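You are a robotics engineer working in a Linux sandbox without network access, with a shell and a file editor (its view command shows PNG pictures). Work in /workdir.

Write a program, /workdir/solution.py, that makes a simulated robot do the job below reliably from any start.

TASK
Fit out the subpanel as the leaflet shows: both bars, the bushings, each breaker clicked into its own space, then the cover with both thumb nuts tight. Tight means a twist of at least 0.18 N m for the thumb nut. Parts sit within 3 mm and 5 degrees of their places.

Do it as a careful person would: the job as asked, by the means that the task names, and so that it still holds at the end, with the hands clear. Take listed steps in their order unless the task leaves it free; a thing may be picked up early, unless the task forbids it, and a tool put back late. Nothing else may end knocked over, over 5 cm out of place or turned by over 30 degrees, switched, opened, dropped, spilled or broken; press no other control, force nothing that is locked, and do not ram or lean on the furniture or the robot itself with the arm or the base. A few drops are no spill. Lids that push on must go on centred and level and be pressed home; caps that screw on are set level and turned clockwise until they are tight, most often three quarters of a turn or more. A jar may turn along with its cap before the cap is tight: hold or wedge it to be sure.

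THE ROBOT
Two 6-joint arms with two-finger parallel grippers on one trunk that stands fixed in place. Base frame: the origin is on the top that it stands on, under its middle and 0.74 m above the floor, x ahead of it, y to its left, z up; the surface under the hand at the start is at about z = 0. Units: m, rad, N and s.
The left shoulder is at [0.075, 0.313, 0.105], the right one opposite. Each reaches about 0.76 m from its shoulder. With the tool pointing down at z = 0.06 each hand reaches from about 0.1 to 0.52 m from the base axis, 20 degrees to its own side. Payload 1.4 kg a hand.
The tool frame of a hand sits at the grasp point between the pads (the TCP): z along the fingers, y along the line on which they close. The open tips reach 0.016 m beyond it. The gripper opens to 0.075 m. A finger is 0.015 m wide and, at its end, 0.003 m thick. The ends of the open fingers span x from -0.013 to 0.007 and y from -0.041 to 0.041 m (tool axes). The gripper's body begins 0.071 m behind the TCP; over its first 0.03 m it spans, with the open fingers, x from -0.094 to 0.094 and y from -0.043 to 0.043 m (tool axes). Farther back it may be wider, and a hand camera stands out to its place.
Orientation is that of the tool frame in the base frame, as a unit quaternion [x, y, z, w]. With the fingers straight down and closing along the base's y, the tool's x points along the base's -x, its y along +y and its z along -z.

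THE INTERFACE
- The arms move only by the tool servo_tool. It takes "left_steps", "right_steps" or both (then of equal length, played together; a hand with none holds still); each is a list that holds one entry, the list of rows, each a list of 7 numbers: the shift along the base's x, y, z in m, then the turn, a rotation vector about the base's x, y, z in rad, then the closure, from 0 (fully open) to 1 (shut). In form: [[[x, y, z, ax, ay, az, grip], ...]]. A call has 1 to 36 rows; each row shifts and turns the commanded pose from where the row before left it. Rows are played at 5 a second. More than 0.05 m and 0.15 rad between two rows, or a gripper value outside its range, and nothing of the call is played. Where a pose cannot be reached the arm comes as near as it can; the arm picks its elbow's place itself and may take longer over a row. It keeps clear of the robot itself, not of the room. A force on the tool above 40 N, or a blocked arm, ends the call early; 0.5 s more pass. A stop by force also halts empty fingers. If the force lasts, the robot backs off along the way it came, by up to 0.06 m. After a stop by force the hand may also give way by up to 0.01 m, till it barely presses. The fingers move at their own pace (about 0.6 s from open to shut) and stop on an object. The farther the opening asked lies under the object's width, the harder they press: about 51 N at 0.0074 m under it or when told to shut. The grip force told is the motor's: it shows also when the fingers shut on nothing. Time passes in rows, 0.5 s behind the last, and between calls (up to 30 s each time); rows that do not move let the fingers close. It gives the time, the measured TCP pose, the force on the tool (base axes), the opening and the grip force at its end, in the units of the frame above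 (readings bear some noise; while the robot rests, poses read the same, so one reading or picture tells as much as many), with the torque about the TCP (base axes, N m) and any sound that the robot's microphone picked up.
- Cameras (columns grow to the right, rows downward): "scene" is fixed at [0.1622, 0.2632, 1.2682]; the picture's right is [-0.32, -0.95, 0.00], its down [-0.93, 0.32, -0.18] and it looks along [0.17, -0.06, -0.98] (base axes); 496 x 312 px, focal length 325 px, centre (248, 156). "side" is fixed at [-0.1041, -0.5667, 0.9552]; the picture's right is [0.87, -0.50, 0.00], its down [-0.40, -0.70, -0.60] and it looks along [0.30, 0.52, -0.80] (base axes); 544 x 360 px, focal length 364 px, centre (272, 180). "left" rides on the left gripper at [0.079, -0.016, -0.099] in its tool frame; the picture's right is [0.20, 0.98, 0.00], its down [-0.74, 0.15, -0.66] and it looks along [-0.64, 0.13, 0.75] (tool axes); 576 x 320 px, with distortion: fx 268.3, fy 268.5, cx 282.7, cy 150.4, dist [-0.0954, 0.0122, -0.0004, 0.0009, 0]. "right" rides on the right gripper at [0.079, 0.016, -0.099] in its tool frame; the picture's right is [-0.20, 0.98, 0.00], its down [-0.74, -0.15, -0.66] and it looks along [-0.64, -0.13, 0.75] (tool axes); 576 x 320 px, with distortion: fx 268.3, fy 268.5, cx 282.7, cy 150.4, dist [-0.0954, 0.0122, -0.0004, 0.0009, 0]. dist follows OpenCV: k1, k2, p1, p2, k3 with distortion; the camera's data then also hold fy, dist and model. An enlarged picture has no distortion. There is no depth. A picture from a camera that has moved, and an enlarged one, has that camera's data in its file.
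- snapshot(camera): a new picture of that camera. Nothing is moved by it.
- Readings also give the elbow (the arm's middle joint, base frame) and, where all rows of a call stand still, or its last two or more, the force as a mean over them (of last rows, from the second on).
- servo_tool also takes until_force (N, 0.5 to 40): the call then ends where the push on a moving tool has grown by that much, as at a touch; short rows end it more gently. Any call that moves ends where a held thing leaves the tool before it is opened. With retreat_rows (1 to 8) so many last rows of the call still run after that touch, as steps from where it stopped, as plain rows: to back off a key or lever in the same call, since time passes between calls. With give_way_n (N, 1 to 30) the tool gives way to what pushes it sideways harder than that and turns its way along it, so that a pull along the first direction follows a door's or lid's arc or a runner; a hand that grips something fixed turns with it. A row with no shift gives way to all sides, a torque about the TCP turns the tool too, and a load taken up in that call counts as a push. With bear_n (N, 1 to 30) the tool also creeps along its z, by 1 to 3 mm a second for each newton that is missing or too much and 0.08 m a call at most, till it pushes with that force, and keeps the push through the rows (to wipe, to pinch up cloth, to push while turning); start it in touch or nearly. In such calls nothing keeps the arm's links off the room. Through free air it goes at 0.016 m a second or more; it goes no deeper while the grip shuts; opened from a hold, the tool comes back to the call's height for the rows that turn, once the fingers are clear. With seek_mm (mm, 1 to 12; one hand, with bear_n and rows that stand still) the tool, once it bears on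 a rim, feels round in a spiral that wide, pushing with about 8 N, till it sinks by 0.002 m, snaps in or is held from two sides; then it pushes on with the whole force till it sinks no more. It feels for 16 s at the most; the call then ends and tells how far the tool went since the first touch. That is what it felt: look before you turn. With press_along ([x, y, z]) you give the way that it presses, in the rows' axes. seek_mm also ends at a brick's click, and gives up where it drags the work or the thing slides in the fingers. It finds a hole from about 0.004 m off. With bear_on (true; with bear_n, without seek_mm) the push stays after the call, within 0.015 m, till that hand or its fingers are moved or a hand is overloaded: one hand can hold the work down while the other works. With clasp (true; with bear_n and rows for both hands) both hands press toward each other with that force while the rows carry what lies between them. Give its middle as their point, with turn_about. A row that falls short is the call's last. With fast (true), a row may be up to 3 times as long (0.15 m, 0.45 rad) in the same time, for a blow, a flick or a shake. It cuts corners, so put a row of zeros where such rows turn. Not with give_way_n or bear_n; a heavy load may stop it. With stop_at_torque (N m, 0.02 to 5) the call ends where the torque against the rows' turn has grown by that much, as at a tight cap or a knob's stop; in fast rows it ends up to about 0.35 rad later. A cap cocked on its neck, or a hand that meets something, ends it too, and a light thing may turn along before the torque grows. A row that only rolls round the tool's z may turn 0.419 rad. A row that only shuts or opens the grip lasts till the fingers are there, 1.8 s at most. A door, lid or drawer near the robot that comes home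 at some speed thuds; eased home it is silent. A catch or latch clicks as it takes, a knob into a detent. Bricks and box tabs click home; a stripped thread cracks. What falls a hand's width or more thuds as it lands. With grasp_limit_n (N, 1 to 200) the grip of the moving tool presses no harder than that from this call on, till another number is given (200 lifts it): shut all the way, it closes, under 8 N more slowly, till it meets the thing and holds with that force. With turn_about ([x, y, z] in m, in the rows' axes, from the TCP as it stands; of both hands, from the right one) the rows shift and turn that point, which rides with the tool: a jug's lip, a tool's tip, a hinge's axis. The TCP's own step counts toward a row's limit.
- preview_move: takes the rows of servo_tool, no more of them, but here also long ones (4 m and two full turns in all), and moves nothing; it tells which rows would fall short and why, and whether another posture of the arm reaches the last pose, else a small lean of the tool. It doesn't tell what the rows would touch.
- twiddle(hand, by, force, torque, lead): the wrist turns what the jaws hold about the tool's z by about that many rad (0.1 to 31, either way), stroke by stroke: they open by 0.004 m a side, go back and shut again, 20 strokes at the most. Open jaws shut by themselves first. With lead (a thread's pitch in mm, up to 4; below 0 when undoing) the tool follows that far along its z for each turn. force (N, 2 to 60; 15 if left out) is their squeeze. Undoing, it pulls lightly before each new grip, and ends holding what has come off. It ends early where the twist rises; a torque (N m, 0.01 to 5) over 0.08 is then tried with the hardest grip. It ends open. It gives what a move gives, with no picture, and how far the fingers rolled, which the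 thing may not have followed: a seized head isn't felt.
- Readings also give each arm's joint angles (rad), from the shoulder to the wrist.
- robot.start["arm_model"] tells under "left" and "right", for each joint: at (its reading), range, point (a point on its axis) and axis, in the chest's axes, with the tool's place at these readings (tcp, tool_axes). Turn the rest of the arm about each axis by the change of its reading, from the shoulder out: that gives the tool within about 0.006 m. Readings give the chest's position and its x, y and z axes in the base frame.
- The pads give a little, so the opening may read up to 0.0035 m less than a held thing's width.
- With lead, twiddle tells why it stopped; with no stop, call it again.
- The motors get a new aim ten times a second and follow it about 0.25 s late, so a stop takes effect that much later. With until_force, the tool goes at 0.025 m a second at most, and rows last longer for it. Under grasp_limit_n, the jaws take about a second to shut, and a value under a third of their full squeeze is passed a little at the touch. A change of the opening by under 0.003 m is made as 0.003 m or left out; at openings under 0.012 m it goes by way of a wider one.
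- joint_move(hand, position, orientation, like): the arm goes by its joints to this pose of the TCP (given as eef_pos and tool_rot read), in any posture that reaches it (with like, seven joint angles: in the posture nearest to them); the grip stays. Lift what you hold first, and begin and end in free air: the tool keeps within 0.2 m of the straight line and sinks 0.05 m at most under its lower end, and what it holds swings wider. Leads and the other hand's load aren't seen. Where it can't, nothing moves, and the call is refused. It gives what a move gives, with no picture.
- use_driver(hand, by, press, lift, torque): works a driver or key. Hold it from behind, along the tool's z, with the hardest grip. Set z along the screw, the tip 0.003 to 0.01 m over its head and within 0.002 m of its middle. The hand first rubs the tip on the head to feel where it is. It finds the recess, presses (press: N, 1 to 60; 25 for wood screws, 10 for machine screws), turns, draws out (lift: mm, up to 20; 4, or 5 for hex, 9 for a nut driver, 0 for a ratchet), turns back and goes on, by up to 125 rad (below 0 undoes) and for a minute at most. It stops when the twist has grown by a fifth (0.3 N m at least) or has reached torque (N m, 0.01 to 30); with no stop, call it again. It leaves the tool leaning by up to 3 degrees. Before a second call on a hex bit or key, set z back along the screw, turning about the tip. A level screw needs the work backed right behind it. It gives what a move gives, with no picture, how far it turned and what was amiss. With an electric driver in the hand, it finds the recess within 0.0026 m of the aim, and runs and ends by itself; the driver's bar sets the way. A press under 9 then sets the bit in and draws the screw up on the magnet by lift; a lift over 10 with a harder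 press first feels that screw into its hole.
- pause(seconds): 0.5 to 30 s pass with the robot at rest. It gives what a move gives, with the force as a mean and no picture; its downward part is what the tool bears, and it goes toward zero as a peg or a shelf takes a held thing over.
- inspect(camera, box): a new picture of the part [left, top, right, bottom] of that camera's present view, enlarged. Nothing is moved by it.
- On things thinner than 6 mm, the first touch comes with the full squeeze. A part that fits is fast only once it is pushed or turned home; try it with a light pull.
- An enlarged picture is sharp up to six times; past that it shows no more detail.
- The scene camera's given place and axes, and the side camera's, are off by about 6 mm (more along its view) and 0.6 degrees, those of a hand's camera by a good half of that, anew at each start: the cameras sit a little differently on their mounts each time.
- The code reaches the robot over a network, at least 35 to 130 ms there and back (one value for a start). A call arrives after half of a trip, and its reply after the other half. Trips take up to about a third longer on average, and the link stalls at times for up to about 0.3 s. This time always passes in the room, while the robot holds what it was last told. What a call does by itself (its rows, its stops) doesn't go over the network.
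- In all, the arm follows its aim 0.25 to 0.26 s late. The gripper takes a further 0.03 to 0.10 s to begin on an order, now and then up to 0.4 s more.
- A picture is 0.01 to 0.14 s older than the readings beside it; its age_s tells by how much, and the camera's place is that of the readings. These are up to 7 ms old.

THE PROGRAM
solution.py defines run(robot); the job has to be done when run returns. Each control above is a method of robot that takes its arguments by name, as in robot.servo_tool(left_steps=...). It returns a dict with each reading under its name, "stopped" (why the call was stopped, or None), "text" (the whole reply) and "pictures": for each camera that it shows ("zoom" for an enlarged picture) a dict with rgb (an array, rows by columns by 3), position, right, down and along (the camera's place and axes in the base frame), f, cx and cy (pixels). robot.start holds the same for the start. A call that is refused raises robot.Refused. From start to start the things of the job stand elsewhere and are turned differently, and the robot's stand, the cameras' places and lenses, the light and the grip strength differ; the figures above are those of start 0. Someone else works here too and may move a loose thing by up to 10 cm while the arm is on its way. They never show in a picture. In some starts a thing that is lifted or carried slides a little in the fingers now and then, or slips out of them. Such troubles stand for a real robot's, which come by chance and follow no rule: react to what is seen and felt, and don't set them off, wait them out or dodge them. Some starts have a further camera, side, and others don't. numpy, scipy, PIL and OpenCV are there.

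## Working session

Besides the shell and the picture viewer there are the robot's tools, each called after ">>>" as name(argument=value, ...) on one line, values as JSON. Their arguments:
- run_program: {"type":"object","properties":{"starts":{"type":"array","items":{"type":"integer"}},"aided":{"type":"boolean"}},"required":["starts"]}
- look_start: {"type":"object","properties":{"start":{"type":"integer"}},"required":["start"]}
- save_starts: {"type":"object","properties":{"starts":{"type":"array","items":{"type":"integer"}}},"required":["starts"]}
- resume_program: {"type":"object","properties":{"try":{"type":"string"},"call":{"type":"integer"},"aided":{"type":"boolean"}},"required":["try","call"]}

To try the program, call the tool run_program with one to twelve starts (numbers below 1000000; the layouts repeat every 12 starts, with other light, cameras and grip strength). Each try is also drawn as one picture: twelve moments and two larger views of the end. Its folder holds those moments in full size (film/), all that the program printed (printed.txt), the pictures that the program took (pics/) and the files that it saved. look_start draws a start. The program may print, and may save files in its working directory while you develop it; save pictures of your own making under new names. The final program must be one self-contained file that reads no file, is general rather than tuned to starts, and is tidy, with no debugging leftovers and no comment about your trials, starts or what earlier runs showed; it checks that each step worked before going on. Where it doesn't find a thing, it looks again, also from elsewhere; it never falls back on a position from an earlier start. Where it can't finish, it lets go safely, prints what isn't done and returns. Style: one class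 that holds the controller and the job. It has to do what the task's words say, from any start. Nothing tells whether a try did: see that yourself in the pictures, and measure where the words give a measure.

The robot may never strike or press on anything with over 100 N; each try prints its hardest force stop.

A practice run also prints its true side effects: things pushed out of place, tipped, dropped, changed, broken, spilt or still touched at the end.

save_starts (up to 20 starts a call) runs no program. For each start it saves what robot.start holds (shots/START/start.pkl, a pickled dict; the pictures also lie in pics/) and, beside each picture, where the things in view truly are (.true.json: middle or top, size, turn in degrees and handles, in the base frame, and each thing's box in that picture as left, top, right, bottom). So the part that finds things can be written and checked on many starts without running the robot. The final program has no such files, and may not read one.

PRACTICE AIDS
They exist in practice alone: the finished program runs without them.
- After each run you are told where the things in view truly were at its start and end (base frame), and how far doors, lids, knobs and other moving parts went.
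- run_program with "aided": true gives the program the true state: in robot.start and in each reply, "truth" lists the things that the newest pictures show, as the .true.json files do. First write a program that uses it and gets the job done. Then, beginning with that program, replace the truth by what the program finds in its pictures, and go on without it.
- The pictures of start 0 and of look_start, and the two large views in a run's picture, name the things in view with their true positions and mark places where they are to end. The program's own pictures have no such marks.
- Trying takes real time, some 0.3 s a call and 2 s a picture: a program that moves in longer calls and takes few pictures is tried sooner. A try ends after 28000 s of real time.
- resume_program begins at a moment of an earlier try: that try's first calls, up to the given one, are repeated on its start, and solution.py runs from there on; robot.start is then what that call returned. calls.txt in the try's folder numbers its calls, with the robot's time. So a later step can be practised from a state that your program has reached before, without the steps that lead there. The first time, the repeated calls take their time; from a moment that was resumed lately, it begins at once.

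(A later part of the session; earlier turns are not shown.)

```bash
cd /workdir; cat src/g_move.py
```

```text
    # ------------------------------------------------------------ room to move

    def other(self, a):
        return self.arms[a is self.arms[0]]

    def obstacles(self, skip=None):
        return ([(t.kind.shape, self.place_of(t), BYSTANDERS.get(t.kind.name, 0)) for t in self.things
                 if t is not skip and (t.parent is None or t.parent is self.box)]
                + [(FOOT, a.plate, 0) for a in self.arms])

    def over_slats(self, points):
        i, j = np.moveaxis(np.rint((points[..., :2] - TABLE_CORNER) / CELL).astype(int).clip(0, np.array(TABLE_CELLS) - 1), -1, 0)
        return np.hypot(self.to_slats[i, j], np.maximum(points[..., 2] - 0.012, 0))

    def leeway(self, a, postures, gap, beside=None):
        """For postures of an arm, how far it stays from where the robot's guard against itself would hold it back."""
        b = self.other(a)
        read = [[arm.plate] + links(arm.plate, q - bend(arm.plate, q, self.x[arm.slot]))
                for arm, q in ((a, postures), (b, self.posture(b) if beside is None else beside))]
        return from_guard(a.name, gap, *read)

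    def room(self, a, postures, gap, skip=None, beside=None, most=0.025, tight=False):
        """For postures of an arm, the least room that is left round it, and the height of its lowest point.

        The thing named by skip is left out, whether it lies or is held; beside is the other arm's posture.
        To a hand outside the box, that counts as solid.
        """
        frames, b, leeway = self.skeleton(a, postures), self.other(a), self.leeway(a, postures, gap, beside)
        local, needs = hand_points(a.name, gap, tight)
        points, bodies, own = apply(frames[6], local), capsules(frames), as_room(leeway)
        if a.held and a.held is not skip:
            skin = apply(a.held.T, a.held.kind.skin)
            own = np.minimum(own, (from_capsules(apply(frames[6], skin), bodies[:3] + POLE) - 0.02 * norm(skin, axis=1)).min(1))
            points, needs = np.concatenate([points, apply(frames[6], skin)], 1), np.r_[needs, 0.02 * norm(skin, axis=1)]
        lowest = (points[..., 2] - needs).min(1)
        balls = [(p + t * (q - p), radius + 0.008) for p, q, radius in bodies[3:] for t in (0.33, 0.67, 1)]
        points = np.concatenate([points, np.stack([p for p, _ in balls], 1)], 1)
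        needs = np.r_[needs, [radius for _, radius in balls]]
        theirs = self.skeleton(b, self.posture(b) if beside is None else beside)
        theirs = capsules(theirs)[2:] + [(theirs[5][:3, 3], theirs[6][:3, 3], 0.11)]
        around = np.minimum(from_capsules(points, theirs) - 0.005 - needs, 3 * (points[..., 2] - needs))
        if skip is None or skip.kind.name != "cover":
            around = np.minimum(around, self.over_slats(points) - needs)
        if self.box is not None:
            outside = (np.abs(apply(inv(self.box.T), frames[6][:, :3, 3])[:, :2]) > (0.105, 0.15)).any(1)
            own = np.minimum(own, np.where(outside, clearance([(SLAB, self.box.T, 0)], points, needs, most), most))
        return np.min([own, around.min(1), clearance(self.obstacles(skip), points, needs, most)], 0), lowest

    def nearest(self, a, T):
        """The posture that brings the tool to a place, leaning from the pose as far as the joints need it."""
        offsets, q = self.x[a.slot][OFFSETS], inverse(a.base, T)[0]
        low, high = JOINT_LOW + offsets + [0.05, 0.05, 0.45, 0.05, 0.05, 0.05], upper_limits(q[2]) + offsets - 0.05
        if (q > low).all() and (q < high).all():
            return q
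        return least_squares(lambda q: untwist(inv(T) @ forward(a.base, q)) * np.repeat([60, 1], 3),
                             q.clip(low + 0.01, high - 0.01), bounds=(low, high), max_nfev=30).x

    def over(self, a, T, height, gap):
        """A posture some height over a tool pose, and farther from the arm's base if there is more room there."""
        out = (T[:3, 3] - a.plate[:3, 3]) * [1, 1, 0]
        Q = np.array([self.nearest(a, shifted(T, height * way_out(T) + step * MM * out / norm(out))) for step in (0, 10, 20, 35)])
        return Q[self.room(a, Q, gap, beside=self.parking(self.other(a)), most=3 * MM)[0].round(5).argmax()]

    def clear_part(self, a, corners, gap, ends):
        """Postures on straight lines between some, as far as they keep clear of everything and, far from a way's ends, high."""
        way = np.vstack([corners[0]] + [np.linspace(p, q, int(np.abs(q - p).max() / 0.025) + 2)[1:] for p, q in zip(corners, corners[1:])])
        T = forward(a.base, way)
        gone = np.r_[0, np.cumsum(norm(np.diff(T[:, :3, 3], axis=0), axis=1) + 0.05 * norm(np.diff(way, axis=0), axis=1))]
        i = np.unique(np.r_[np.searchsorted(gone, np.arange(0, gone[-1], 0.012)), 0, len(way) - 1])
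        room, lowest = self.room(a, np.vstack([ends, way[i]]), gap)
        from_ends = norm(T[i, :3, 3] - forward(a.base, ends)[:, None, :3, 3], axis=2) + 0.05 * norm(way[i] - ends[:, None], axis=2)
        need_room = np.minimum(room[:2, None] - 0.002 - 0.3 * np.maximum(room[:2, None], 0) + 0.12 * from_ends, 0.015).min(0)
        need_height = np.minimum(lowest[:2, None] - 0.012 + 0.45 * from_ends, 0.078).min(0)
        clear = np.logical_and.accumulate((room[2:] >= need_room) & (lowest[2:] >= need_height))
        return way[:i[clear].max(initial=0) + 1]

    def ways(self, a, ends, gap):
        """Clear ways between two postures: straight, lifted at the ends, higher up, or where two random trees meet."""
        first, last = ([q] + [self.nearest(a, shifted(forward(a.base, q), dz * UP)) for dz in (0.025, 0.05, 0.08)] for q in ends)
        trials = [first[:i] + last[:j][::-1] for i, j in ((1, 1), (2, 2), (3, 3), (4, 4), (1, 3), (3, 1), (2, 4), (4, 2))]
        for share, i, j in [(share, i, j) for share in (0.4, 1) for i, j in ((3, 3), (1, 1), (4, 4), (1, 4), (4, 1))]:
            raised = [q + share * (np.r_[q[0], RAISED, 0, q[5]] - q) for q in (first[i - 1], last[j - 1])]
            trials.append(first[:i] + raised + last[:j][::-1])
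        for corners in trials:
            way = self.clear_part(a, corners, gap, ends)
            if np.allclose(way[-1], ends[1]):
                yield way
        trees = [[self.clear_part(a, lifted[:i], gap, ends) for i in (1, 3)] for lifted in (first, last)]
        for n in range(250):
            aim = ends[0] + self.rng.random() * (ends[1] - ends[0])
            aim = np.r_[aim[0], RAISED, 0, aim[5]] + self.rng.normal(size=6) * (0.3 + n / 500) * [1, 1, 1, 1, 1, 1.7]
            aim = aim.clip(JOINT_LOW + [0.17, 0.17, 0.7, 0.17, 0.5, 0.17], JOINT_HIGH - [0.17, 0.17, 0.17, 0.17, 0.5, 0.17])
            for tree in trees[::(-1) ** n]:
                branch = min(tree, key=lambda branch: norm(branch[-1] - aim))
                tree.append(np.vstack([branch, self.clear_part(a, [branch[-1], aim], gap, ends)]))
                aim = tree[-1][-1]
            if np.allclose(trees[0][-1][-1], trees[1][-1][-1]):
                yield np.vstack([trees[0].pop(), trees[1].pop()[::-1]])

    def held_back(self, a, postures):
        """How many of some postures in a row are still ahead where the robot would hold the arm back, if it would.

        The last one may be missed by a little, and by more from afar, where the preview is less exact.
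        """
        if self.leeway(a, postures, a.gap).min() < 0.02:
            text = self.robot.preview_move(**self.rows(a, [a.read] + [self.reading_for(a, q) for q in postures]))["text"]
            short = re.search(r"row (\d+): the arm would meet[^;]*; short by ([\d.]+) m", text)
            allowed = 0.003 + 0.02 * distance(self.tool(a), forward(a.base, postures[-1]))[0]
            if short and (int(short[1]) < len(postures) or float(short[2]) > allowed):
                return len(postures) + 1 - int(short[1])

    def route(self, a, goal, gap, onward=()):
        """A clear way to a posture, on which the robot won't hold the arm back and from which it can go onward."""
        if self.room(a, goal[None], gap)[0][0] < -2 * MM:
            raise RuntimeError(f"the {a.name} arm has no room where it is to go")
        for way in islice(self.ways(a, np.array([self.posture(a), goal]), gap), 25):
            held_back = self.held_back(a, np.vstack([way[::1 + len(way) // 28], goal, *onward]))
            if held_back is None:
                return way
            if held_back <= len(onward) + 1:
                break
        raise RuntimeError(f"the {a.name} arm finds no clear way")

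    # ------------------------------------------------------------ moving

    @staticmethod
    def rows(a, poses):
        grip = float(np.clip(1 - a.opening / OPEN, 0, 1))
        return {a.name + "_steps": [[[*map(float, B[:3, 3] - A[:3, 3]), *map(float, rotvec(B @ inv(A))), grip]
                                     for A, B in zip(poses, poses[1:])]]}

    def play(self, a, poses, origin=None, **options):
        """Lead the tool through poses, as its readings go. Tells why it was stopped, if it was.

        The rows start from the last reading, which makes up for how far the tool had trailed, or from an origin.
        """
        poses = [a.read if origin is None else origin, *poses]
        for first in range(0, len(poses) - 1, 36):
            self.read(self.robot.servo_tool(**self.rows(a, poses[first:first + 37]), **options))
            if self.reply["stopped"]:
                break
        return self.reply["stopped"]

    def reading_for(self, a, q):
        """What the tool's pose reads when the joints truly stand at q."""
        learnt = self.x[a.slot]
        return forward(a.plate, q - bend(a.plate, q - bend(a.plate, q, learnt), learnt))

    def travel(self, a, goal, opening=None, alone=False, onward=()):
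        """Go to a posture by a clear way, after the other arm has made room."""
        b = self.other(a)
        if not alone and np.abs(self.posture(b) - self.parking(b)).max() > 0.15:
            self.travel(b, self.parking(b), alone=True)
        if opening is not None and opening != a.opening:
            room = self.room(a, np.tile(self.posture(a), (16, 1)), np.linspace(a.gap, opening, 16))[0]
            if room.min() < min(2 * MM, room[0] - 0.5 * MM):
                self.travel(a, self.parking(a))
            self.set_fingers(a, opening)
        way = self.route(a, goal, a.gap, onward)
        T = forward(a.base, way)
        effort = np.r_[0, np.cumsum(np.max([norm(np.diff(T[:, :3, 3], axis=0), axis=1) / 0.042, norm(rotvec(T[1:] @ inv(T[:-1])), axis=1) / 0.13,
                                            np.abs(np.diff(way, axis=0)).max(1) / 0.16], 0) + 1e-9)]
        rows = int(effort[-1]) + 5
        pace = np.minimum(np.minimum(np.arange(rows), np.arange(rows)[::-1]) * 0.3 + 0.2, 1)
        at = np.cumsum(pace) / pace.sum() * effort[-1]
        poses = [self.reading_for(a, q) for q in np.array([np.interp(at, effort, column) for column in way.T]).T]
        stopped = self.play(a, poses)
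        if stopped or distance(a.read, poses[-1])[0] > 0.025:
            a.astray = not stopped
            raise RuntimeError(f"the {a.name} arm was held up on its way: {stopped}")

    @staticmethod
    def parking(a, angles=PARKED):
        return np.r_[np.sign(a.plate[1, 3]) * angles[0], angles[1:], 0, 0]

    def reading_at(self, a, T):
        return self.reading_for(a, inverse(a.base, T @ inv(twist(self.x[a.slot][LOCAL])))[0])

    def glide(self, a, T, speed=0.06, **options):
        """Move the tool straight to a true pose nearby. Tells why it was stopped, if it was."""
        goal = self.reading_at(a, T)
        shift, angle = distance(a.read, goal)
        rows = int(max(shift / (0.2 * speed), angle / (60 * speed))) + 1
        return self.play(a, [between(a.read, goal, (i + 1) / rows) for i in range(rows)], **options)

    def settle(self, a, T, within=0.6 * MM, tries=4, speed=0.06, **options):
        """Bring the tool to a true pose nearby, through free air, and make up for the joints' friction."""
        for left in range(tries, 0, -1):
            shift, angle = distance(self.tool(a), T)
            if shift < within and angle < 0.3 + 0.5 * within / MM:
                break
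            stopped = self.glide(a, T, speed, **options)
            miss = max(np.divide(distance(self.tool(a), T), (0.009, 3)))
            if stopped or miss > (2.4 if left == tries else 1):
                a.astray = not stopped
                raise RuntimeError(f"the {a.name} hand was held up: {stopped}")

    def aim_anew(self, a):
        """Bring an arm's command, which has run away from the arm, back to close by where it is."""
        shifts = np.array([(0, 0, 0.02), (0, 0, 0), *(grid(20, 20) + 0.015 * UP)])
        Q = np.array([self.nearest(a, shifted(self.tool(a), shift)) for shift in shifts])
        for q in Q[np.argsort(-self.room(a, Q, a.gap, most=0.01)[0], kind="stable")]:
            T = self.reading_for(a, q)
            with suppress(self.robot.Refused):
                self.read(self.robot.joint_move(hand=a.name, position=T[:3, 3].tolist(), like=list(self.reply[a.name + "_joint angles"]),
                                                orientation=Rotation.from_matrix(T[:3, :3]).as_quat().tolist()))
                a.astray = False
                return
        raise RuntimeError(f"the {a.name} arm is stuck")

    def set_fingers(self, a, opening, **options):
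        a.opening = opening
        self.play(a, [a.read], **options)

    # ------------------------------------------------------------ planning how a thing gets to its place

    def strain(self, a, thing, places, grasps, exact=True, slack=0.0, banned=(), lift=LIFT, tight=False):
        """The cost of holding a thing at places by grasps; only the exact one heeds what is in the way.

        Banned are pairs of an arm and a tool pose that have failed.
        """
        tools = np.array(places)[:, None] @ np.array([g.G for g in grasps]).reshape(-1, 4, 4)
        q, lifted, margin = self.reach(a, tools, lift)
        cost = np.where(margin > -0.02 * slack, 0.35 * np.exp(-np.maximum(margin, 0) / 0.15), np.inf)
        for T in [T for b, T in banned if b is a]:
            cost[(norm(tools[..., :3, 3] - T[:3, 3], axis=-1) < 0.012) & (norm(tools[..., :3, :3] - T[:3, :3], axis=(2, 3)) < 0.22)] = np.inf
        which, parked = np.isfinite(cost), self.parking(self.other(a))
        if exact and which.any():
            openings = np.broadcast_to([g.opening for g in grasps], cost.shape)[which]
            q, lifted = q[which], lifted[which]
            room = np.concatenate([np.minimum(self.room(a, q[i], openings[i], thing, parked, 0.012, tight)[0],
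                                              as_room(self.leeway(a, lifted[i], openings[i], parked)))
                                   for i in np.array_split(np.arange(len(q)), 1 + len(q) // 500)])
            cost[which] += np.where(room > -MM * slack, (1.5 + 1.5 * tight) * np.exp(-np.maximum(room, -0.01) / 0.003), np.inf)
        return cost

    def reach(self, a, tools, lift=LIFT):
        """Postures for tool poses and for a little higher up, and what the joints have to spare (rad)."""
        offsets = self.x[a.slot][OFFSETS]
        (q, margin), (lifted, above) = (inverse(a.base, T, offsets) for T in (tools, shifted(tools, lift * way_out(tools))))
        return q, lifted, np.minimum(margin - 0.055, above - 0.015)

    @staticmethod
    def tipped(grasps, tips):
        """Grasps turned by some angles about the pads, so that a thing that is let go drops onto a face."""
        return [NS(G=g.G @ mm(z=10) @ ry(tip) @ mm(z=-10), opening=g.opening, cost=(tip / 17) ** 2) for tip in tips for g in grasps]

    @staticmethod
    def present_grasp(thing):
        return NS(**{**vars(thing.grasp), "G": inv(thing.T), "odd": True, "cost": 0})

    def first_grasps(self, thing, banned):
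        """The grasps to plan with, and what it costs each arm to begin with each."""
        grasps, here = thing.kind.grasps, self.place_of(thing)
        if thing.parent is not None and thing.parent is not self.box:
            return grasps + [self.present_grasp(thing)], np.array([[np.inf] * len(grasps) + [0 if a is thing.parent else np.inf]
                                                                   for a in self.arms])

        begin = np.array([self.strain(a, thing, [here], grasps, banned=banned, tight=not thing.flat)[0] for a in self.arms])
        for a in self.arms if (begin + [g.cost for g in grasps]).min() > 1.5 else ():
            for g, strain in self.best_ways(a, thing, here, odd_grasps)[::5]:
                grasps, begin = grasps + [g], np.c_[begin, [strain if b is a else np.inf for b in self.arms]]
        return grasps, begin

    def free_spots(self, thing):
        """Spots on the table where a thing could be put down, with the cost of each. The cover may go on its stand."""
        cover, spots = thing.kind.name == "cover", grid(600, 20) + [0, self.box.T[1, 3], 0.01]
        radius = 0.09 if cover else norm((thing.kind.shape.corners - thing.kind.shape.centre)[:, :2], axis=1).max()
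        spots = spots[(spots[:, 0] > 0.05) & (spots[:, 0] < 0.53)]
        obstacles = self.obstacles(thing) + [(SLAB, self.place_of(t) * [[1], [1], [0], [1]] + np.diag([0, 0, 1, 0]), 0)
                                             for t in self.loose() if t is not thing and t.kind.name == "cover"]
        room = np.min([clearance(obstacles, spots[:, None], np.zeros(1), radius + 0.07), self.over_slats(spots) + cover,
                       from_capsules(spots, POLE), *[norm(spots - a.plate[:3, 3], axis=1) - 0.09 for a in self.arms]], 0) - radius
        picked = []
        for i in np.argsort(norm(spots - self.box.T[:3, 3], axis=1) / 10 - room):
            if room[i] > 0.015 and all(norm(spots[i] - spots[j]) > 0.045 for j in picked):
                picked.append(i)
        return spots[picked] * [1, 1, 0], 0.8 * np.exp(-room[picked] / 0.02)

    def room_round(self, thing, places):
        """How far, up to some millimetres, a thing would stay from all else at each of some places."""
        s, skin = thing.kind.shape, apply(np.array(places), thing.kind.skin)
        others = np.vstack([apply(self.place_of(t), t.kind.skin) for t in self.things if t is not thing and not t.lost])
        return np.min([clearance(self.obstacles(thing), skin, np.zeros(skin.shape[1]), 0.015), from_capsules(skin, POLE).min(1),
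                       clearance([(s, np.eye(4), 0)], apply(inv(np.array(places)), others), np.zeros(len(others)), 0.015)], 0)

    def stopovers(self, thing, ways, every_rest):
        """Poses on the table where a thing could change hands, their costs, and the rough strain of each arm and grasp."""
        k, here = thing.kind, self.place_of(thing)
        spots, costs = self.free_spots(thing)
        costs += 0.6 * (norm(spots - here[:3, 3], axis=1) + norm(spots - self.box.T[:3, 3], axis=1))
        handy = np.min([np.abs(norm(spots - a.plate[:3, 3], axis=1) - 0.36) for a in self.arms], 0)
        near = np.argsort(costs + 3 * handy)[:25 if every_rest else None]
        lying = max(k.rests, key=lambda rest: rest[2, :3] @ here[2, :3])
        rests = [rest for rest in k.rests if rest is k.rests[0] or rest is lying or every_rest]
        places = np.array([shifted(rz(yaw) @ rest, spots[i]) for rest in rests for i in near for yaw in range(0, 360, 15)])
        strains = np.full((len(rests), 24 * len(near), 2, len(ways)), np.inf)
        for rest, some, table in zip(rests, np.split(places, len(rests)), strains) if len(near) else ():
            slender = k.family == "bar" and abs(rest[2, 0]) > 0.9
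            above = [i for i, g in enumerate(ways) if self.above_table(rest @ g.G, g.opening) and not (slender and g.cost)]
            for n, a in enumerate(self.arms):
                table[:, n, above] = self.strain(a, thing, some, [ways[i] for i in above], False) + 0.1
        blocked = np.where(self.room_round(thing, places) < 0.012, np.inf, 0) if len(near) and k.name == "cover" else 0
        return places, np.tile(np.repeat(costs[near], 24), len(rests)) + blocked, strains.reshape(-1, 2, len(ways))

    def plan(self, thing, goals, banned=()):
        """The next carry on the cheapest way to one of the goals: arm, grasp, where to, and whether that is the goal.

        Arms and grasps change on the table. Only if need be, the thing is also turned onto other faces there.
        """
        grasps, begin = self.first_grasps(thing, banned)
        at_goals = np.array([[self.fitting_strain(a, thing, goal, grasps, banned) for a in self.arms] for goal in goals])
        if not np.isfinite(begin.min() + at_goals.min()):
            return None
        return (self.cheapest(thing, goals, grasps, begin, at_goals, banned, False)
                or self.cheapest(thing, goals, grasps, begin, at_goals, banned, True))

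    def cheapest(self, thing, goals, grasps, begin, at_goals, banned, every_rest):
        """The first carry of the best chain of carries. What is in the way is only worked out for the stopovers on it."""
        own = np.array([g.cost for g in grasps]) + 1
        ways = self.tipped(grasps, TIPS if every_rest else (0,))
        places, stay, strains = [], np.zeros(0), np.zeros((0, 2, len(ways)))
        if (begin + own + at_goals.min(0)).min() > 2.4:
            places, stay, strains = self.stopovers(thing, ways, every_rest)
        exact, regular = np.zeros(len(places), bool), np.where([g.odd for g in grasps], np.inf, own)

        def putting(table):
            return (table + [g.cost for g in ways]).reshape(*table.shape[:-1], len(ways) // len(grasps), len(grasps)).min(-2)

        take, put = strains[..., :len(grasps)] + regular, putting(strains)
        while exact.sum() < 200:
            onward, from_place = at_goals.min(0), np.full(len(places), np.inf)
            for _ in range(3 if len(places) else 0):
                from_place = stay + 0.025 * exact.sum() * ~exact + (take + onward).min((1, 2))
                onward = np.minimum(onward, (put + from_place[:, None, None]).min(0))
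            total, carries = begin + own + onward, []
            cost = total.min()
            if not np.isfinite(cost):
                break
            while len(carries) < 5 and (not carries or carries[-1][2] is not None):
                n, i = np.unravel_index(total.argmin(), total.shape)
                p = None if at_goals[:, n, i].min() <= onward[n, i] else (put[:, n, i] + from_place).argmin()
                carries.append((n, i, p))
                total = total if p is None else take[p] + onward
            unsure = [p for _, _, p in carries if p is not None and not exact[p]]
            if not unsure:
                n, i, p = carries[0]
                return NS(thing=thing, arm=self.arms[n], grasp=grasps[i], final=p is None, cost=cost,
                          place=goals[at_goals[:, n, i].argmin()] if p is None else places[p])
            for p in unsure:
                for n, a in enumerate(self.arms):
                    chosen = np.flatnonzero(np.isfinite(strains[p, n]))
                    strains[p, n, chosen] = self.strain(a, thing, [places[p]], [ways[i] for i in chosen], banned=banned)[0]
                exact[p], take[p], put[p] = True, strains[p, :, :len(grasps)] + regular, putting(strains[p])

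    def best_ways(self, a, thing, place, ways):
        """The easiest touches or odd grasps of a thing and their strains, by a random search that narrows down."""
        draws = self.rng.uniform(-1, 1, (6000, 8))
        for slack in (8, 4, 2, 1, 0):
            every = ways(thing.kind, place, draws)
            strain = partial(self.strain, a, thing, [place], banned=self.banned, tight=not (thing.flat or slack > 3))
            strains = strain([NS(G=g.pick, opening=g.opening) for g in every], slack=slack)[0]
            free = np.flatnonzero(np.isfinite(strains) & (ways is odd_grasps))
            closed = strain([NS(G=every[i].pick, opening=every[i].width) for i in free], slack=slack + 1)[0]
            strains[free[np.isinf(closed)]] = np.inf
            best = np.argsort(strains + [g.cost for g in every])[:min(60, np.isfinite(strains).sum())]
            if not len(best):
                break
            draws = np.repeat([every[i].draw for i in best], 25, 0)
            draws = (draws + self.rng.normal(size=draws.shape) * [3, 3, 1, 1, 0.7, 0, 1, 4] * (0.04 + 0.01 * slack)).clip(-1, 1)
        return [(every[i], strains[i]) for i in best[::2]]

    def prospects(self, thing):
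        """For each direction, the cost of moving a thing that way over the table and of picking it up there."""
        shifts = np.array([0.03, 0.06, 0.1])[:, None, None] * DIRECTIONS
        ways = np.array([[shifted(thing.T, share * shift) for share in np.linspace(0, 1, 7)] for shift in shifts.reshape(-1, 3)])
        room, ends = self.room_round(thing, ways.reshape(-1, 4, 4)).reshape(len(ways), -1), ways[:, -1]
        picks = np.min([(self.strain(a, thing, ends, thing.kind.grasps) + [g.cost for g in thing.kind.grasps]).min(1) for a in self.arms], 0)
        awkward = np.min([np.abs(norm(ends[:, :3, 3] - a.plate[:3, 3], axis=1) - 0.32) for a in self.arms], 0)
        costs = np.minimum(picks, 4) + 10 * awkward + 3 * np.exp(-room[:, 1:].min(1) / (5 * MM))
        costs[(room < np.minimum(room[:, :1], 4 * MM) - 1.5 * MM).any(1)] = np.inf
        return (costs.reshape(3, -1) + 3 * norm(shifts, axis=2)).min(0)

    def plan_shift(self, thing):
        """The cheapest way to push or drag a thing toward where it is easier to pick up: an arm and its touch, if any."""
        costs, options = self.prospects(thing), []

        def promising(ways, *arguments):
            every = ways(*arguments)
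            for touch in every:
                touch.cost += costs[(DIRECTIONS @ touch.direction).argmax()]
            return [touch for touch in every if touch.cost < costs.min() + 5]

        for ways in (shoves, partial(touches, drag=True)):
            for a in self.arms:
                for touch, strain in self.best_ways(a, thing, thing.T, partial(promising, ways)):
                    ends = [shifted(thing.T, share * STROKE * touch.direction) for share in (0.5, 1)]
                    options.append((touch.cost + max(strain, *self.strain(a, thing, ends, [touch], tight=True)[:, 0]), a, touch))
        return min([(np.inf, None, None)] + options, key=lambda option: option[0])[1:]

    @staticmethod
    def above_table(T, opening):
        points, needs = hand_points("left", opening)
        return (points @ T[2, :3] + T[2, 3] > needs).all()

    def fitting_strain(self, a, thing, goal, grasps, banned):
        """The cost of holding a thing in its place, or as near to it as the fingers can go. Any grasp serves to poke."""
        cost = np.array([g.fitting if goal[2, 2] > 0.9 else 0.0 for g in grasps])
        which = np.flatnonzero(np.isfinite(cost))
        short = np.array([self.held_short(thing.kind, grasps[i]) for i in which])
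        raised = [NS(G=shifted(grasps[i].G, height * UP), opening=grasps[i].opening) for i, height in zip(which, short)]
        cost[which] += 40 * short + self.strain(a, thing, [goal], raised, slack=1.5 if thing is a.held else 0.5, banned=banned,
                                                lift=(ENTRY[thing.kind.family] + 3) * MM - short[:, None])[0]
        return cost

    @staticmethod
    def held_short(k, grasp):
        """How far above its seat a thing has to be let go, so that the fingers stay off the box's rim."""
        if k.name != "bushing" or grasp.axis != 0:
            return 0.0
        tips = apply(grasp.G, finger_points(0.032, 2 * MM))
        return (RIM + 3 - NOTCH_SEAT) * MM - tips[np.abs(tips[:, 1]) < 0.008, 2].min()
```

```bash
cd /workdir; cat src/f_sense.py
```

```text
# ---------------------------------------------------------------- the controller and the job

BREAKERS = ["orange", "yellow", "white", "blue", "yellow", "yellow", "white"]
STOCK = {"box": 1, "leaflet": 1, "cover": 1, "carton": 1, **{c + " breaker": BREAKERS.count(c) for c in BREAKERS},
         "bushing": 3, "ground bar": 1, "neutral bar": 1, "nut": 2}
SEARCHES = [["box"], ["cover"], ["carton"], [name for name in STOCK if "breaker" in name],
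            ["bushing"], ["ground bar"], ["neutral bar"], ["nut"]]
BYSTANDERS = {"leaflet": 15 * MM, "carton": 8 * MM}
TIPS, DIRECTIONS = (0, 12, -12, 24, -24), rz(np.arange(0, 360, 15))[:, :3, 0]
LIFT, HOVER, STROKE, CELL = 0.022, 0.045, 0.022, 0.004
TABLE_CORNER, TABLE_CELLS = np.array([-0.15, -1.05]), (240, 525)


class Fitter:
    """Holds what is known of the arms, the cameras and the things in one Kalman filter, and does the job.

    A step that goes wrong raises RuntimeError; the job then looks round and tries it anew.
    """

    def __init__(self, robot):
        start = robot.start
        self.robot, self.things, self.box, self.banned, self.hints = robot, [], None, [], []
        self.busy, self.troubled, self.snapped, self.backdrop, self.rng = False, False, False, None, np.random.default_rng(0)
        self.x, self.P = np.zeros(0), np.zeros((0, 0))
        self.slats, self.to_slats = np.zeros(TABLE_CELLS, np.uint8), np.ones(TABLE_CELLS)
        self.arms = [NS(name=hand, plate=pose(np.add(start["chest position"], start["arm_model"][hand]["point"][0]) * [1, 1, 0]),
                        slot=self.allot(ARM_GUESS, ARM_DOUBT), q=None, held=None, opening=OPEN, astray=False) for hand in HANDS]
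        for a in self.arms:
            self.anchor(a)
        self.scene = NS(name="scene", slot=self.allot(np.zeros(6), spread(5, 5, 10, 0.6, 0.6, 0.6)))
        self.read(start)
        for source in [self.scene, *self.arms]:
            v = view(start["pictures"][source.name])
            source.size, source.f, source.c = np.array(v.blind.shape[::-1]), v.f, v.c
            source.lens = v.T if source is self.scene else inv(source.read) @ v.T

    # ------------------------------------------------------------ what is known

    def allot(self, mean, doubt):
        slot = slice(len(self.x), len(self.x) + len(mean))
        self.x, self.P = np.r_[self.x, mean], np.pad(self.P, (0, len(mean)))
        self.P[slot, slot] = doubt
        return slot

    def fade(self, slot, keep, doubt):
        """Keep only a share of what is known of some numbers, and add doubt."""
        self.x[slot] *= keep
        self.P[slot] *= keep
        self.P[:, slot] *= keep
        self.P[slot, slot] += doubt

    def learn(self, H, off, doubt):
        """Take in a measurement that is off by so much from what was expected, give or take a covariance."""
        gain = self.P @ H.T @ inv(doubt)
        self.x += gain @ off
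        self.P -= gain @ H @ self.P
        self.P = (self.P + self.P.T) / 2
        for t in self.things:
            t.T = about(apply(t.T, t.kind.shape.centre), self.x[t.slot]) @ t.T
            self.x[t.slot] = 0
        for a in self.arms:
            a.base = a.plate @ twist(self.x[a.slot][BASE])

    def anchor(self, a):
        """Take in that the readings are right to some millimetres over the table in front of an arm."""
        for ahead in (0.19, 0.39):
            read, H = a.plate @ pose([ahead, 0, 0.03]) @ DOWN, np.zeros((3, len(self.x)))
            q = inverse(a.plate, read)[0]
            H[:, a.slot] = rates(lambda learnt: true_tool(a.plate, q, learnt)[:3, 3], self.x[a.slot])
            self.learn(H, (read - true_tool(a.plate, q, self.x[a.slot]))[:3, 3], H @ self.P @ H.T + (4 * MM) ** 2 * np.eye(3))

    def read(self, reply):
        self.reply = reply
        self.snapped |= "snap" in reply.get("text", "").partition("heard:")[2].split("\n")[0]
        for a in self.arms:
            self.note_pose(a, pose(reply[a.name + "_eef_pos"], Rotation.from_quat(reply[a.name + "_tool_rot"]).as_matrix()))
            a.gap, a.force = reply[a.name + "_finger_gap"], np.array(reply[a.name + "_wrist_force"])

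    def note_pose(self, a, read):
        q = inverse(a.plate, read)[0]
        keep = 1 if a.q is None else np.exp(-norm(q - a.q) / 0.8)
        self.fade(slice(a.slot.start + LOCAL.start, a.slot.start + LOCAL.stop), keep, (1 - keep ** 2) * LOCAL_SPREAD)
        a.read, a.q = read, q

    def posture(self, a):
        """The angles at which the joints truly stand."""
        return a.q + bend(a.plate, a.q, self.x[a.slot])

    @staticmethod
    def skeleton(a, q):
        """The frames of an arm's links; what was learnt about its base only holds from the forearm on."""
        return links(a.plate, q)[:3] + links(a.base, q)[3:]

    def tool(self, a):
        return true_tool(a.plate, a.q, self.x[a.slot])

    def eye(self, source, learnt=None):
        learnt = self.x[source.slot] if learnt is None else learnt
        if source is self.scene:
            return source.lens @ twist(learnt)
        return true_tool(source.plate, source.q, learnt) @ source.lens @ twist(learnt[MOUNT])

    def frame(self, parent):
        """A thing's pose is kept in the frame of what bears it: the table (None), the box or an arm."""
        return np.eye(4) if parent is None else self.box.T if parent is self.box else self.tool(parent)

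    def place_of(self, thing):
        return self.frame(thing.parent) @ thing.T

    def on_table(self, k, T):
        """Whether a pose is that of a thing that lies flat and clear of the box."""
        return lies_flat(k, T) and (self.box is None or (np.abs(apply(inv(self.box.T) @ T, k.skin)[:, :2]) > (0.08, 0.13)).any(1).all())

    def hand_over(self, thing, parent, place, doubt):
        """Note that something else bears a thing now; the doubt is in that one's axes."""
        thing.parent, thing.T, thing.flat = parent, inv(self.frame(parent)) @ place, parent is None and self.on_table(thing.kind, place)
        self.fade(thing.slot, 0, doubt)
        for a in self.arms:
            a.held = thing if parent is a else None if a.held is thing else a.held
            self.x[a.slot][LOAD] = MASS.get(a.held.kind.family, 0.02) if a.held else 0

    def lose(self, thing):
        """Note that a thing is no longer where it was; it can only be seen again there if it lies on the table."""
        if not thing.flat:
            self.hand_over(thing, None, settled(thing.kind, self.place_of(thing)), lying_spread(thing.kind, 8, 8))
        thing.lost = True

    def loosen(self, thing, doubt):
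        """Allow for a held thing having shifted and turned about the fingers' pads."""
        L = lever(apply(thing.T, thing.kind.shape.centre) - [0, 0, 0.01])
        self.fade(thing.slot, 1, L @ doubt @ L.T)

    def loose(self):
        return [t for t in self.things if t.parent is None and t is not self.box]

    # ------------------------------------------------------------ looking

    def shot(self, source, box):
        return self.robot.inspect(camera=source.name, box=[float(b) for b in box])["pictures"]["zoom"]

    def picture(self, source, around=None):
        """A picture with the robot masked out. A hand's camera can zoom in round some points."""
        if source is self.scene:
            tiles = [[self.shot(source, np.r_[source.size * (i, j), source.size * (i + 1, j + 1)] / 3)
                      for i in range(3)] for j in range(3)]
            v = view({**tiles[0][0], "rgb": stitched([[tile["rgb"] for tile in row] for row in tiles])})
        else:
            low, size = np.zeros(2), source.size
            if around is not None:
                uv = pixels(NS(T=self.eye(source), f=source.f, c=source.c), around).clip(0, size)
                finest = source.f / norm(around.mean(0) - self.eye(source)[:3, 3]) / 3300
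                size = size * ((np.ptp(uv, axis=0) + 24) / size).max().clip(min(finest, 1), 1)
                low = ((uv.min(0) + uv.max(0) - size) / 2).clip(0, source.size - size)
            v = view(self.shot(source, np.r_[low, low + size]))
            self.note_pose(source, v.T @ inv(source.lens))
        v.source, v.T = source, self.eye(source)
        v.rates = rates(lambda learnt: untwist(self.eye(source, learnt) @ inv(v.T)), self.x[source.slot])
        bodies = TRUNK + [apply(a.plate, FOOT.corners) for a in self.arms]
        for a in self.arms:
            parts = arm_bodies(self.skeleton(a, self.posture(a)), a.name, a.gap)
            bodies += parts[:3] if a is source else parts
        blot(v, bodies, 0 if source is not self.scene else 5 if self.busy else 16)
        if source is not self.scene:
            blot(v, [apply(self.tool(source), body) for body in hand_bodies(source.name, source.gap)[:-2]], int(v.f / 90))
        return v

    def covering(self, v, thing):
        """The shapes and places of the things that may hide part of one in a picture."""
        def outline(t):
            uv = pixels(v, apply(self.place_of(t), t.kind.shape.corners))
            return uv.min(0), uv.max(0)
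        low, high = outline(thing)
        return [(t.kind.shape, self.place_of(t)) for t in self.things if t is not thing and not t.lost
                and (outline(t)[0] < high).all() and (outline(t)[1] > low).all()]

    def sensitivity(self, v, thing):
        """How a thing's pose, as a picture shows it, depends on all that the filter holds."""
        centre, H = apply(self.place_of(thing), thing.kind.shape.centre), np.zeros((6, len(self.x)))
        H[:, v.source.slot] = -lever(centre) @ v.rates
        if thing.parent is v.source:
            H[:, v.source.slot][:, np.r_[:MOUNT.start, LOAD]] = 0
        elif thing.parent is not None and thing.parent is self.box:
            H[:, self.box.slot] = lever(centre - apply(self.box.T, self.box.kind.shape.centre))
        H[:, thing.slot] = np.kron(np.eye(2), self.frame(thing.parent)[:3, :3])
        return H

    def observe(self, v, thing):
        """Find a thing near where it is expected and learn from it. True if it is there, None if it is out of sight."""
        k, place, H, others = thing.kind, self.place_of(thing), self.sensitivity(v, thing), self.covering(v, thing)
        doubt = H @ self.P @ H.T + spread(*[0.2] * 6)
        found = track(v, k, place, doubt, others)
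        found.seen = None if found.count < 25 else found.match > 0.3
        if v.odds is not None and thing.flat and thing is not self.box:
            found.verdict = verdict = judge(v, k, found.T, others)
            found.seen = True if plausible(verdict, -0.4) else False if verdict.shown > 0.6 else None
            if found.seen and verdict.score < CERTAIN and verdict.shown > 0.6:
                found.seen = judge(v, k, polish(v, k, found.T, 12, 12).T, others).score < verdict.score + 0.25
        if found.seen and k.cap and thing.parent is not self.box:
            thing.votes = min(thing.votes + toggle_vote(v, k.shape, found.T, others), 1.2)
            if thing.votes < 0:
                thing.T, thing.votes = thing.T @ rz(180), 1 - thing.votes
                return self.observe(v, thing)
        if found.seen:
            noise = inv(found.info + inv(spread(*[300] * 6)))
            off = (np.eye(6) + noise @ inv(4 * doubt)) @ apart(k.shape, found.T, place)
            noise = noise * (1 + found.count / 150) + spread(*[0.15] * 6)
            found.surprise = off @ np.linalg.solve(doubt + noise, off)
            self.learn(H, off, (doubt + noise) * max(1, found.surprise / 20))
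            v.T = self.eye(v.source)
        return found

    def tell_from_twins(self, v, thing):
        """See in a close picture whether a small part is turned over in a way that hardly shows. Tells whether it is."""
        k, place, H, others = thing.kind, self.place_of(thing), self.sensitivity(v, thing), self.covering(v, thing)
        if k.cap or k.name == "cover":
            return False
        doubt = H @ self.P @ H.T + spread(0.5, 0.5, 0.5, 0.6, 0.6, 0.6)
        found = track(v, k, place, doubt, others)
        twins = [settled(k, found.T @ twin) if thing.flat else found.T @ twin for twin in k.twins]
        scores = np.array([f.count * (f.match - 0.4) for f in (track(v, k, T, doubt, others) for T in twins)])
        least = max(found.count * (found.match - 0.32), 10)
        if k.family == "bar":
            scores += [300 * marks_vote(v, found.T @ twin, others) for twin in k.twins]
            least += 300 * marks_vote(v, found.T, others) + 150
        if scores.max() < least:
            return False
        thing.T = thing.T @ inv(found.T) @ twins[scores.argmax()]
        return True

    def check(self, v, first=()):
        """Go over the things that a picture should show well. Those that it doesn't show count as lost."""
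        read_colours(v)
        for thing in [self.box] * (self.box is not None) + list(first) + [t for t in self.loose() if t not in first]:
            centre = apply(thing.T, thing.kind.shape.centre)
            large = v.f * thing.kind.size / norm(centre - v.T[:3, 3]) > (12 if v.source is self.scene else 20)
            if large and (thing.flat or not thing.lost) and thing.kind.name not in BYSTANDERS and apply(inv(v.T), centre)[2] > 0.03:
                seen = self.observe(v, thing).seen
                if seen:
                    thing.lost = False
                elif seen is not None and thing is not self.box:
                    self.lose(thing)

    def missing(self, name):
        return STOCK[name] - sum(t.kind.name == name and not t.lost for t in self.things)

    def search(self, v):
        """Look in a checked picture for the things that are missing. Doubtful finds are kept as hints."""
        rest = NS(**{**vars(v), "blind": v.blind.copy(), "odds": v.odds.copy(), "strokes": {}})
        close, doubtful = v.source is not self.scene, []
        for found in find_leaflet(v) if self.missing("leaflet") and not close else ():
            self.adopt(v, found)
        for thing in self.things:
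            if not thing.lost:
                blot(rest, [apply(self.place_of(thing), solid) for solid in thing.kind.shape.solids],
                     12 if thing.kind.name == "leaflet" else 2)
        for names in SEARCHES:
            kinds, rest.T = [KINDS[name] for name in names if self.missing(name)], v.T
            if kinds:
                certain, others = find(rest, kinds, sum(map(self.missing, names)), self.troubled,
                                       CERTAIN_NEAR if close or kinds[0].size >= 0.1 else CERTAIN)
                doubtful += others
                for found in certain:
                    if self.missing(found.kind.name) and self.on_table(found.kind, found.T):
                        self.adopt(v, found)
        hints = self.hints + [NS(kind=f.kind, T=f.T, score=f.score + 0.2 * close, close=close, visited=close)
                              for f in doubtful if self.missing(f.kind.name) and plausible(judge(rest, f.kind, f.T))]
        self.hints = []
        for hint in sorted(hints, key=lambda h: (not h.visited, -h.score)):
            if self.missing(hint.kind.name) and all(h.kind is not hint.kind or distance(h.T, hint.T)[0] > 0.04 for h in self.hints):
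                self.hints.append(hint)
        if not close:
            self.map_slats(rest)

    def adopt(self, v, found):
        """Take note of a loose thing that was found."""
        k, flat = found.kind, self.on_table(found.kind, found.T)
        lost = sorted((t for t in self.things if t.lost and t.kind is k), key=lambda t: distance(t.T, found.T)[0])
        self.things = [t for t in self.things if t not in lost[:1]]
        thing = NS(slot=self.allot(np.zeros(6), lying_spread(k, 15, 7) if flat else spread(*[2.5] * 6)), kind=k, parent=None,
                   lost=False, flat=flat, votes=0.0, T=settled(k, found.T) if flat and k.name != "cover" else found.T)
        self.things.append(thing)
        if k.name == "box":
            self.box = thing
        if v is not None and k.name not in BYSTANDERS:
            self.observe(v, thing)
        return thing

    def silhouettes(self, v):
        """The pixels of a scene picture that show the robot or a small loose thing."""
        mask = v.blind.copy()
        for thing in [t for t in self.loose() if not t.lost and t.kind.size < 0.1]:
            paint(mask, v, apply(thing.T, thing.kind.shape.corners))
        return cv2.dilate(mask, np.ones((9, 9), np.uint8)) > 0

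    def note_backdrop(self, v):
        """Keep how the room looks from above without the small loose things."""
        self.backdrop = np.where(self.silhouettes(v)[..., None], np.nan if self.backdrop is None else self.backdrop, v.grey)

    def novelties(self, v, k, near):
        """How clearly each pixel of a scene picture shows something new, and the patches that could be a thing lost near a point."""
        change = v.grey - self.backdrop
        change = norm(change - np.nanmedian(change[::4, ::4], axis=(0, 1)), axis=2)
        novel = np.nan_to_num(np.clip(change / np.nanmedian(change[::4, ::4]) / 3 - 1, 0, 1), nan=0.6) * (v.odds[-1] > 0) * ~self.silhouettes(v)
        mask = cv2.morphologyEx((novel > 0.7).astype(np.uint8), cv2.MORPH_OPEN, np.ones((2, 2), np.uint8))
        count, labels = cv2.connectedComponents(cv2.dilate(mask, np.ones((9, 9), np.uint8)))
        areas = np.bincount(labels[mask > 0], minlength=count) / (k.shape.area.sum() / 4 * (v.f / v.T[2, 3]) ** 2)
        ranked = []
        for i in np.flatnonzero(areas > 0.08):
            patch = np.argwhere((labels == i) & (mask > 0))[:, ::-1]
            place = on_level(v, patch.mean(0), 0.0)
            if -0.15 < place[0] < 0.85:
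                ranked.append((abs(np.log(areas[i])) + norm(place - near) / 0.15, patch))
        return novel, [patch for _, patch in sorted(ranked, key=lambda pair: pair[0])]

    def map_slats(self, v):
        """Note where the cover's wooden stand lies, or may lie hidden under it."""
        for cover in [t for t in self.loose() if t.kind.name == "cover" and not t.lost and not self.slats.any()]:
            cells = np.stack(np.meshgrid(*map(np.arange, TABLE_CELLS), indexing="ij"), -1) * CELL + TABLE_CORNER
            points = np.dstack([cells, np.full(TABLE_CELLS, 0.008)])
            local = np.abs(apply(inv(cover.T), points))
            brown = lookup(v.odds, COLOURS.index("brown"), pixels(v, points)) > 0.3
            brown = cv2.morphologyEx(brown.astype(np.uint8), cv2.MORPH_OPEN, np.ones((2, 2), np.uint8))
            self.slats = (brown & (norm(local, axis=2) < 0.35) | (local[..., :2] < (0.097, 0.147)).all(-1)).astype(np.uint8)
            self.to_slats = cv2.distanceTransform(1 - self.slats, cv2.DIST_L2, 5) * CELL
```

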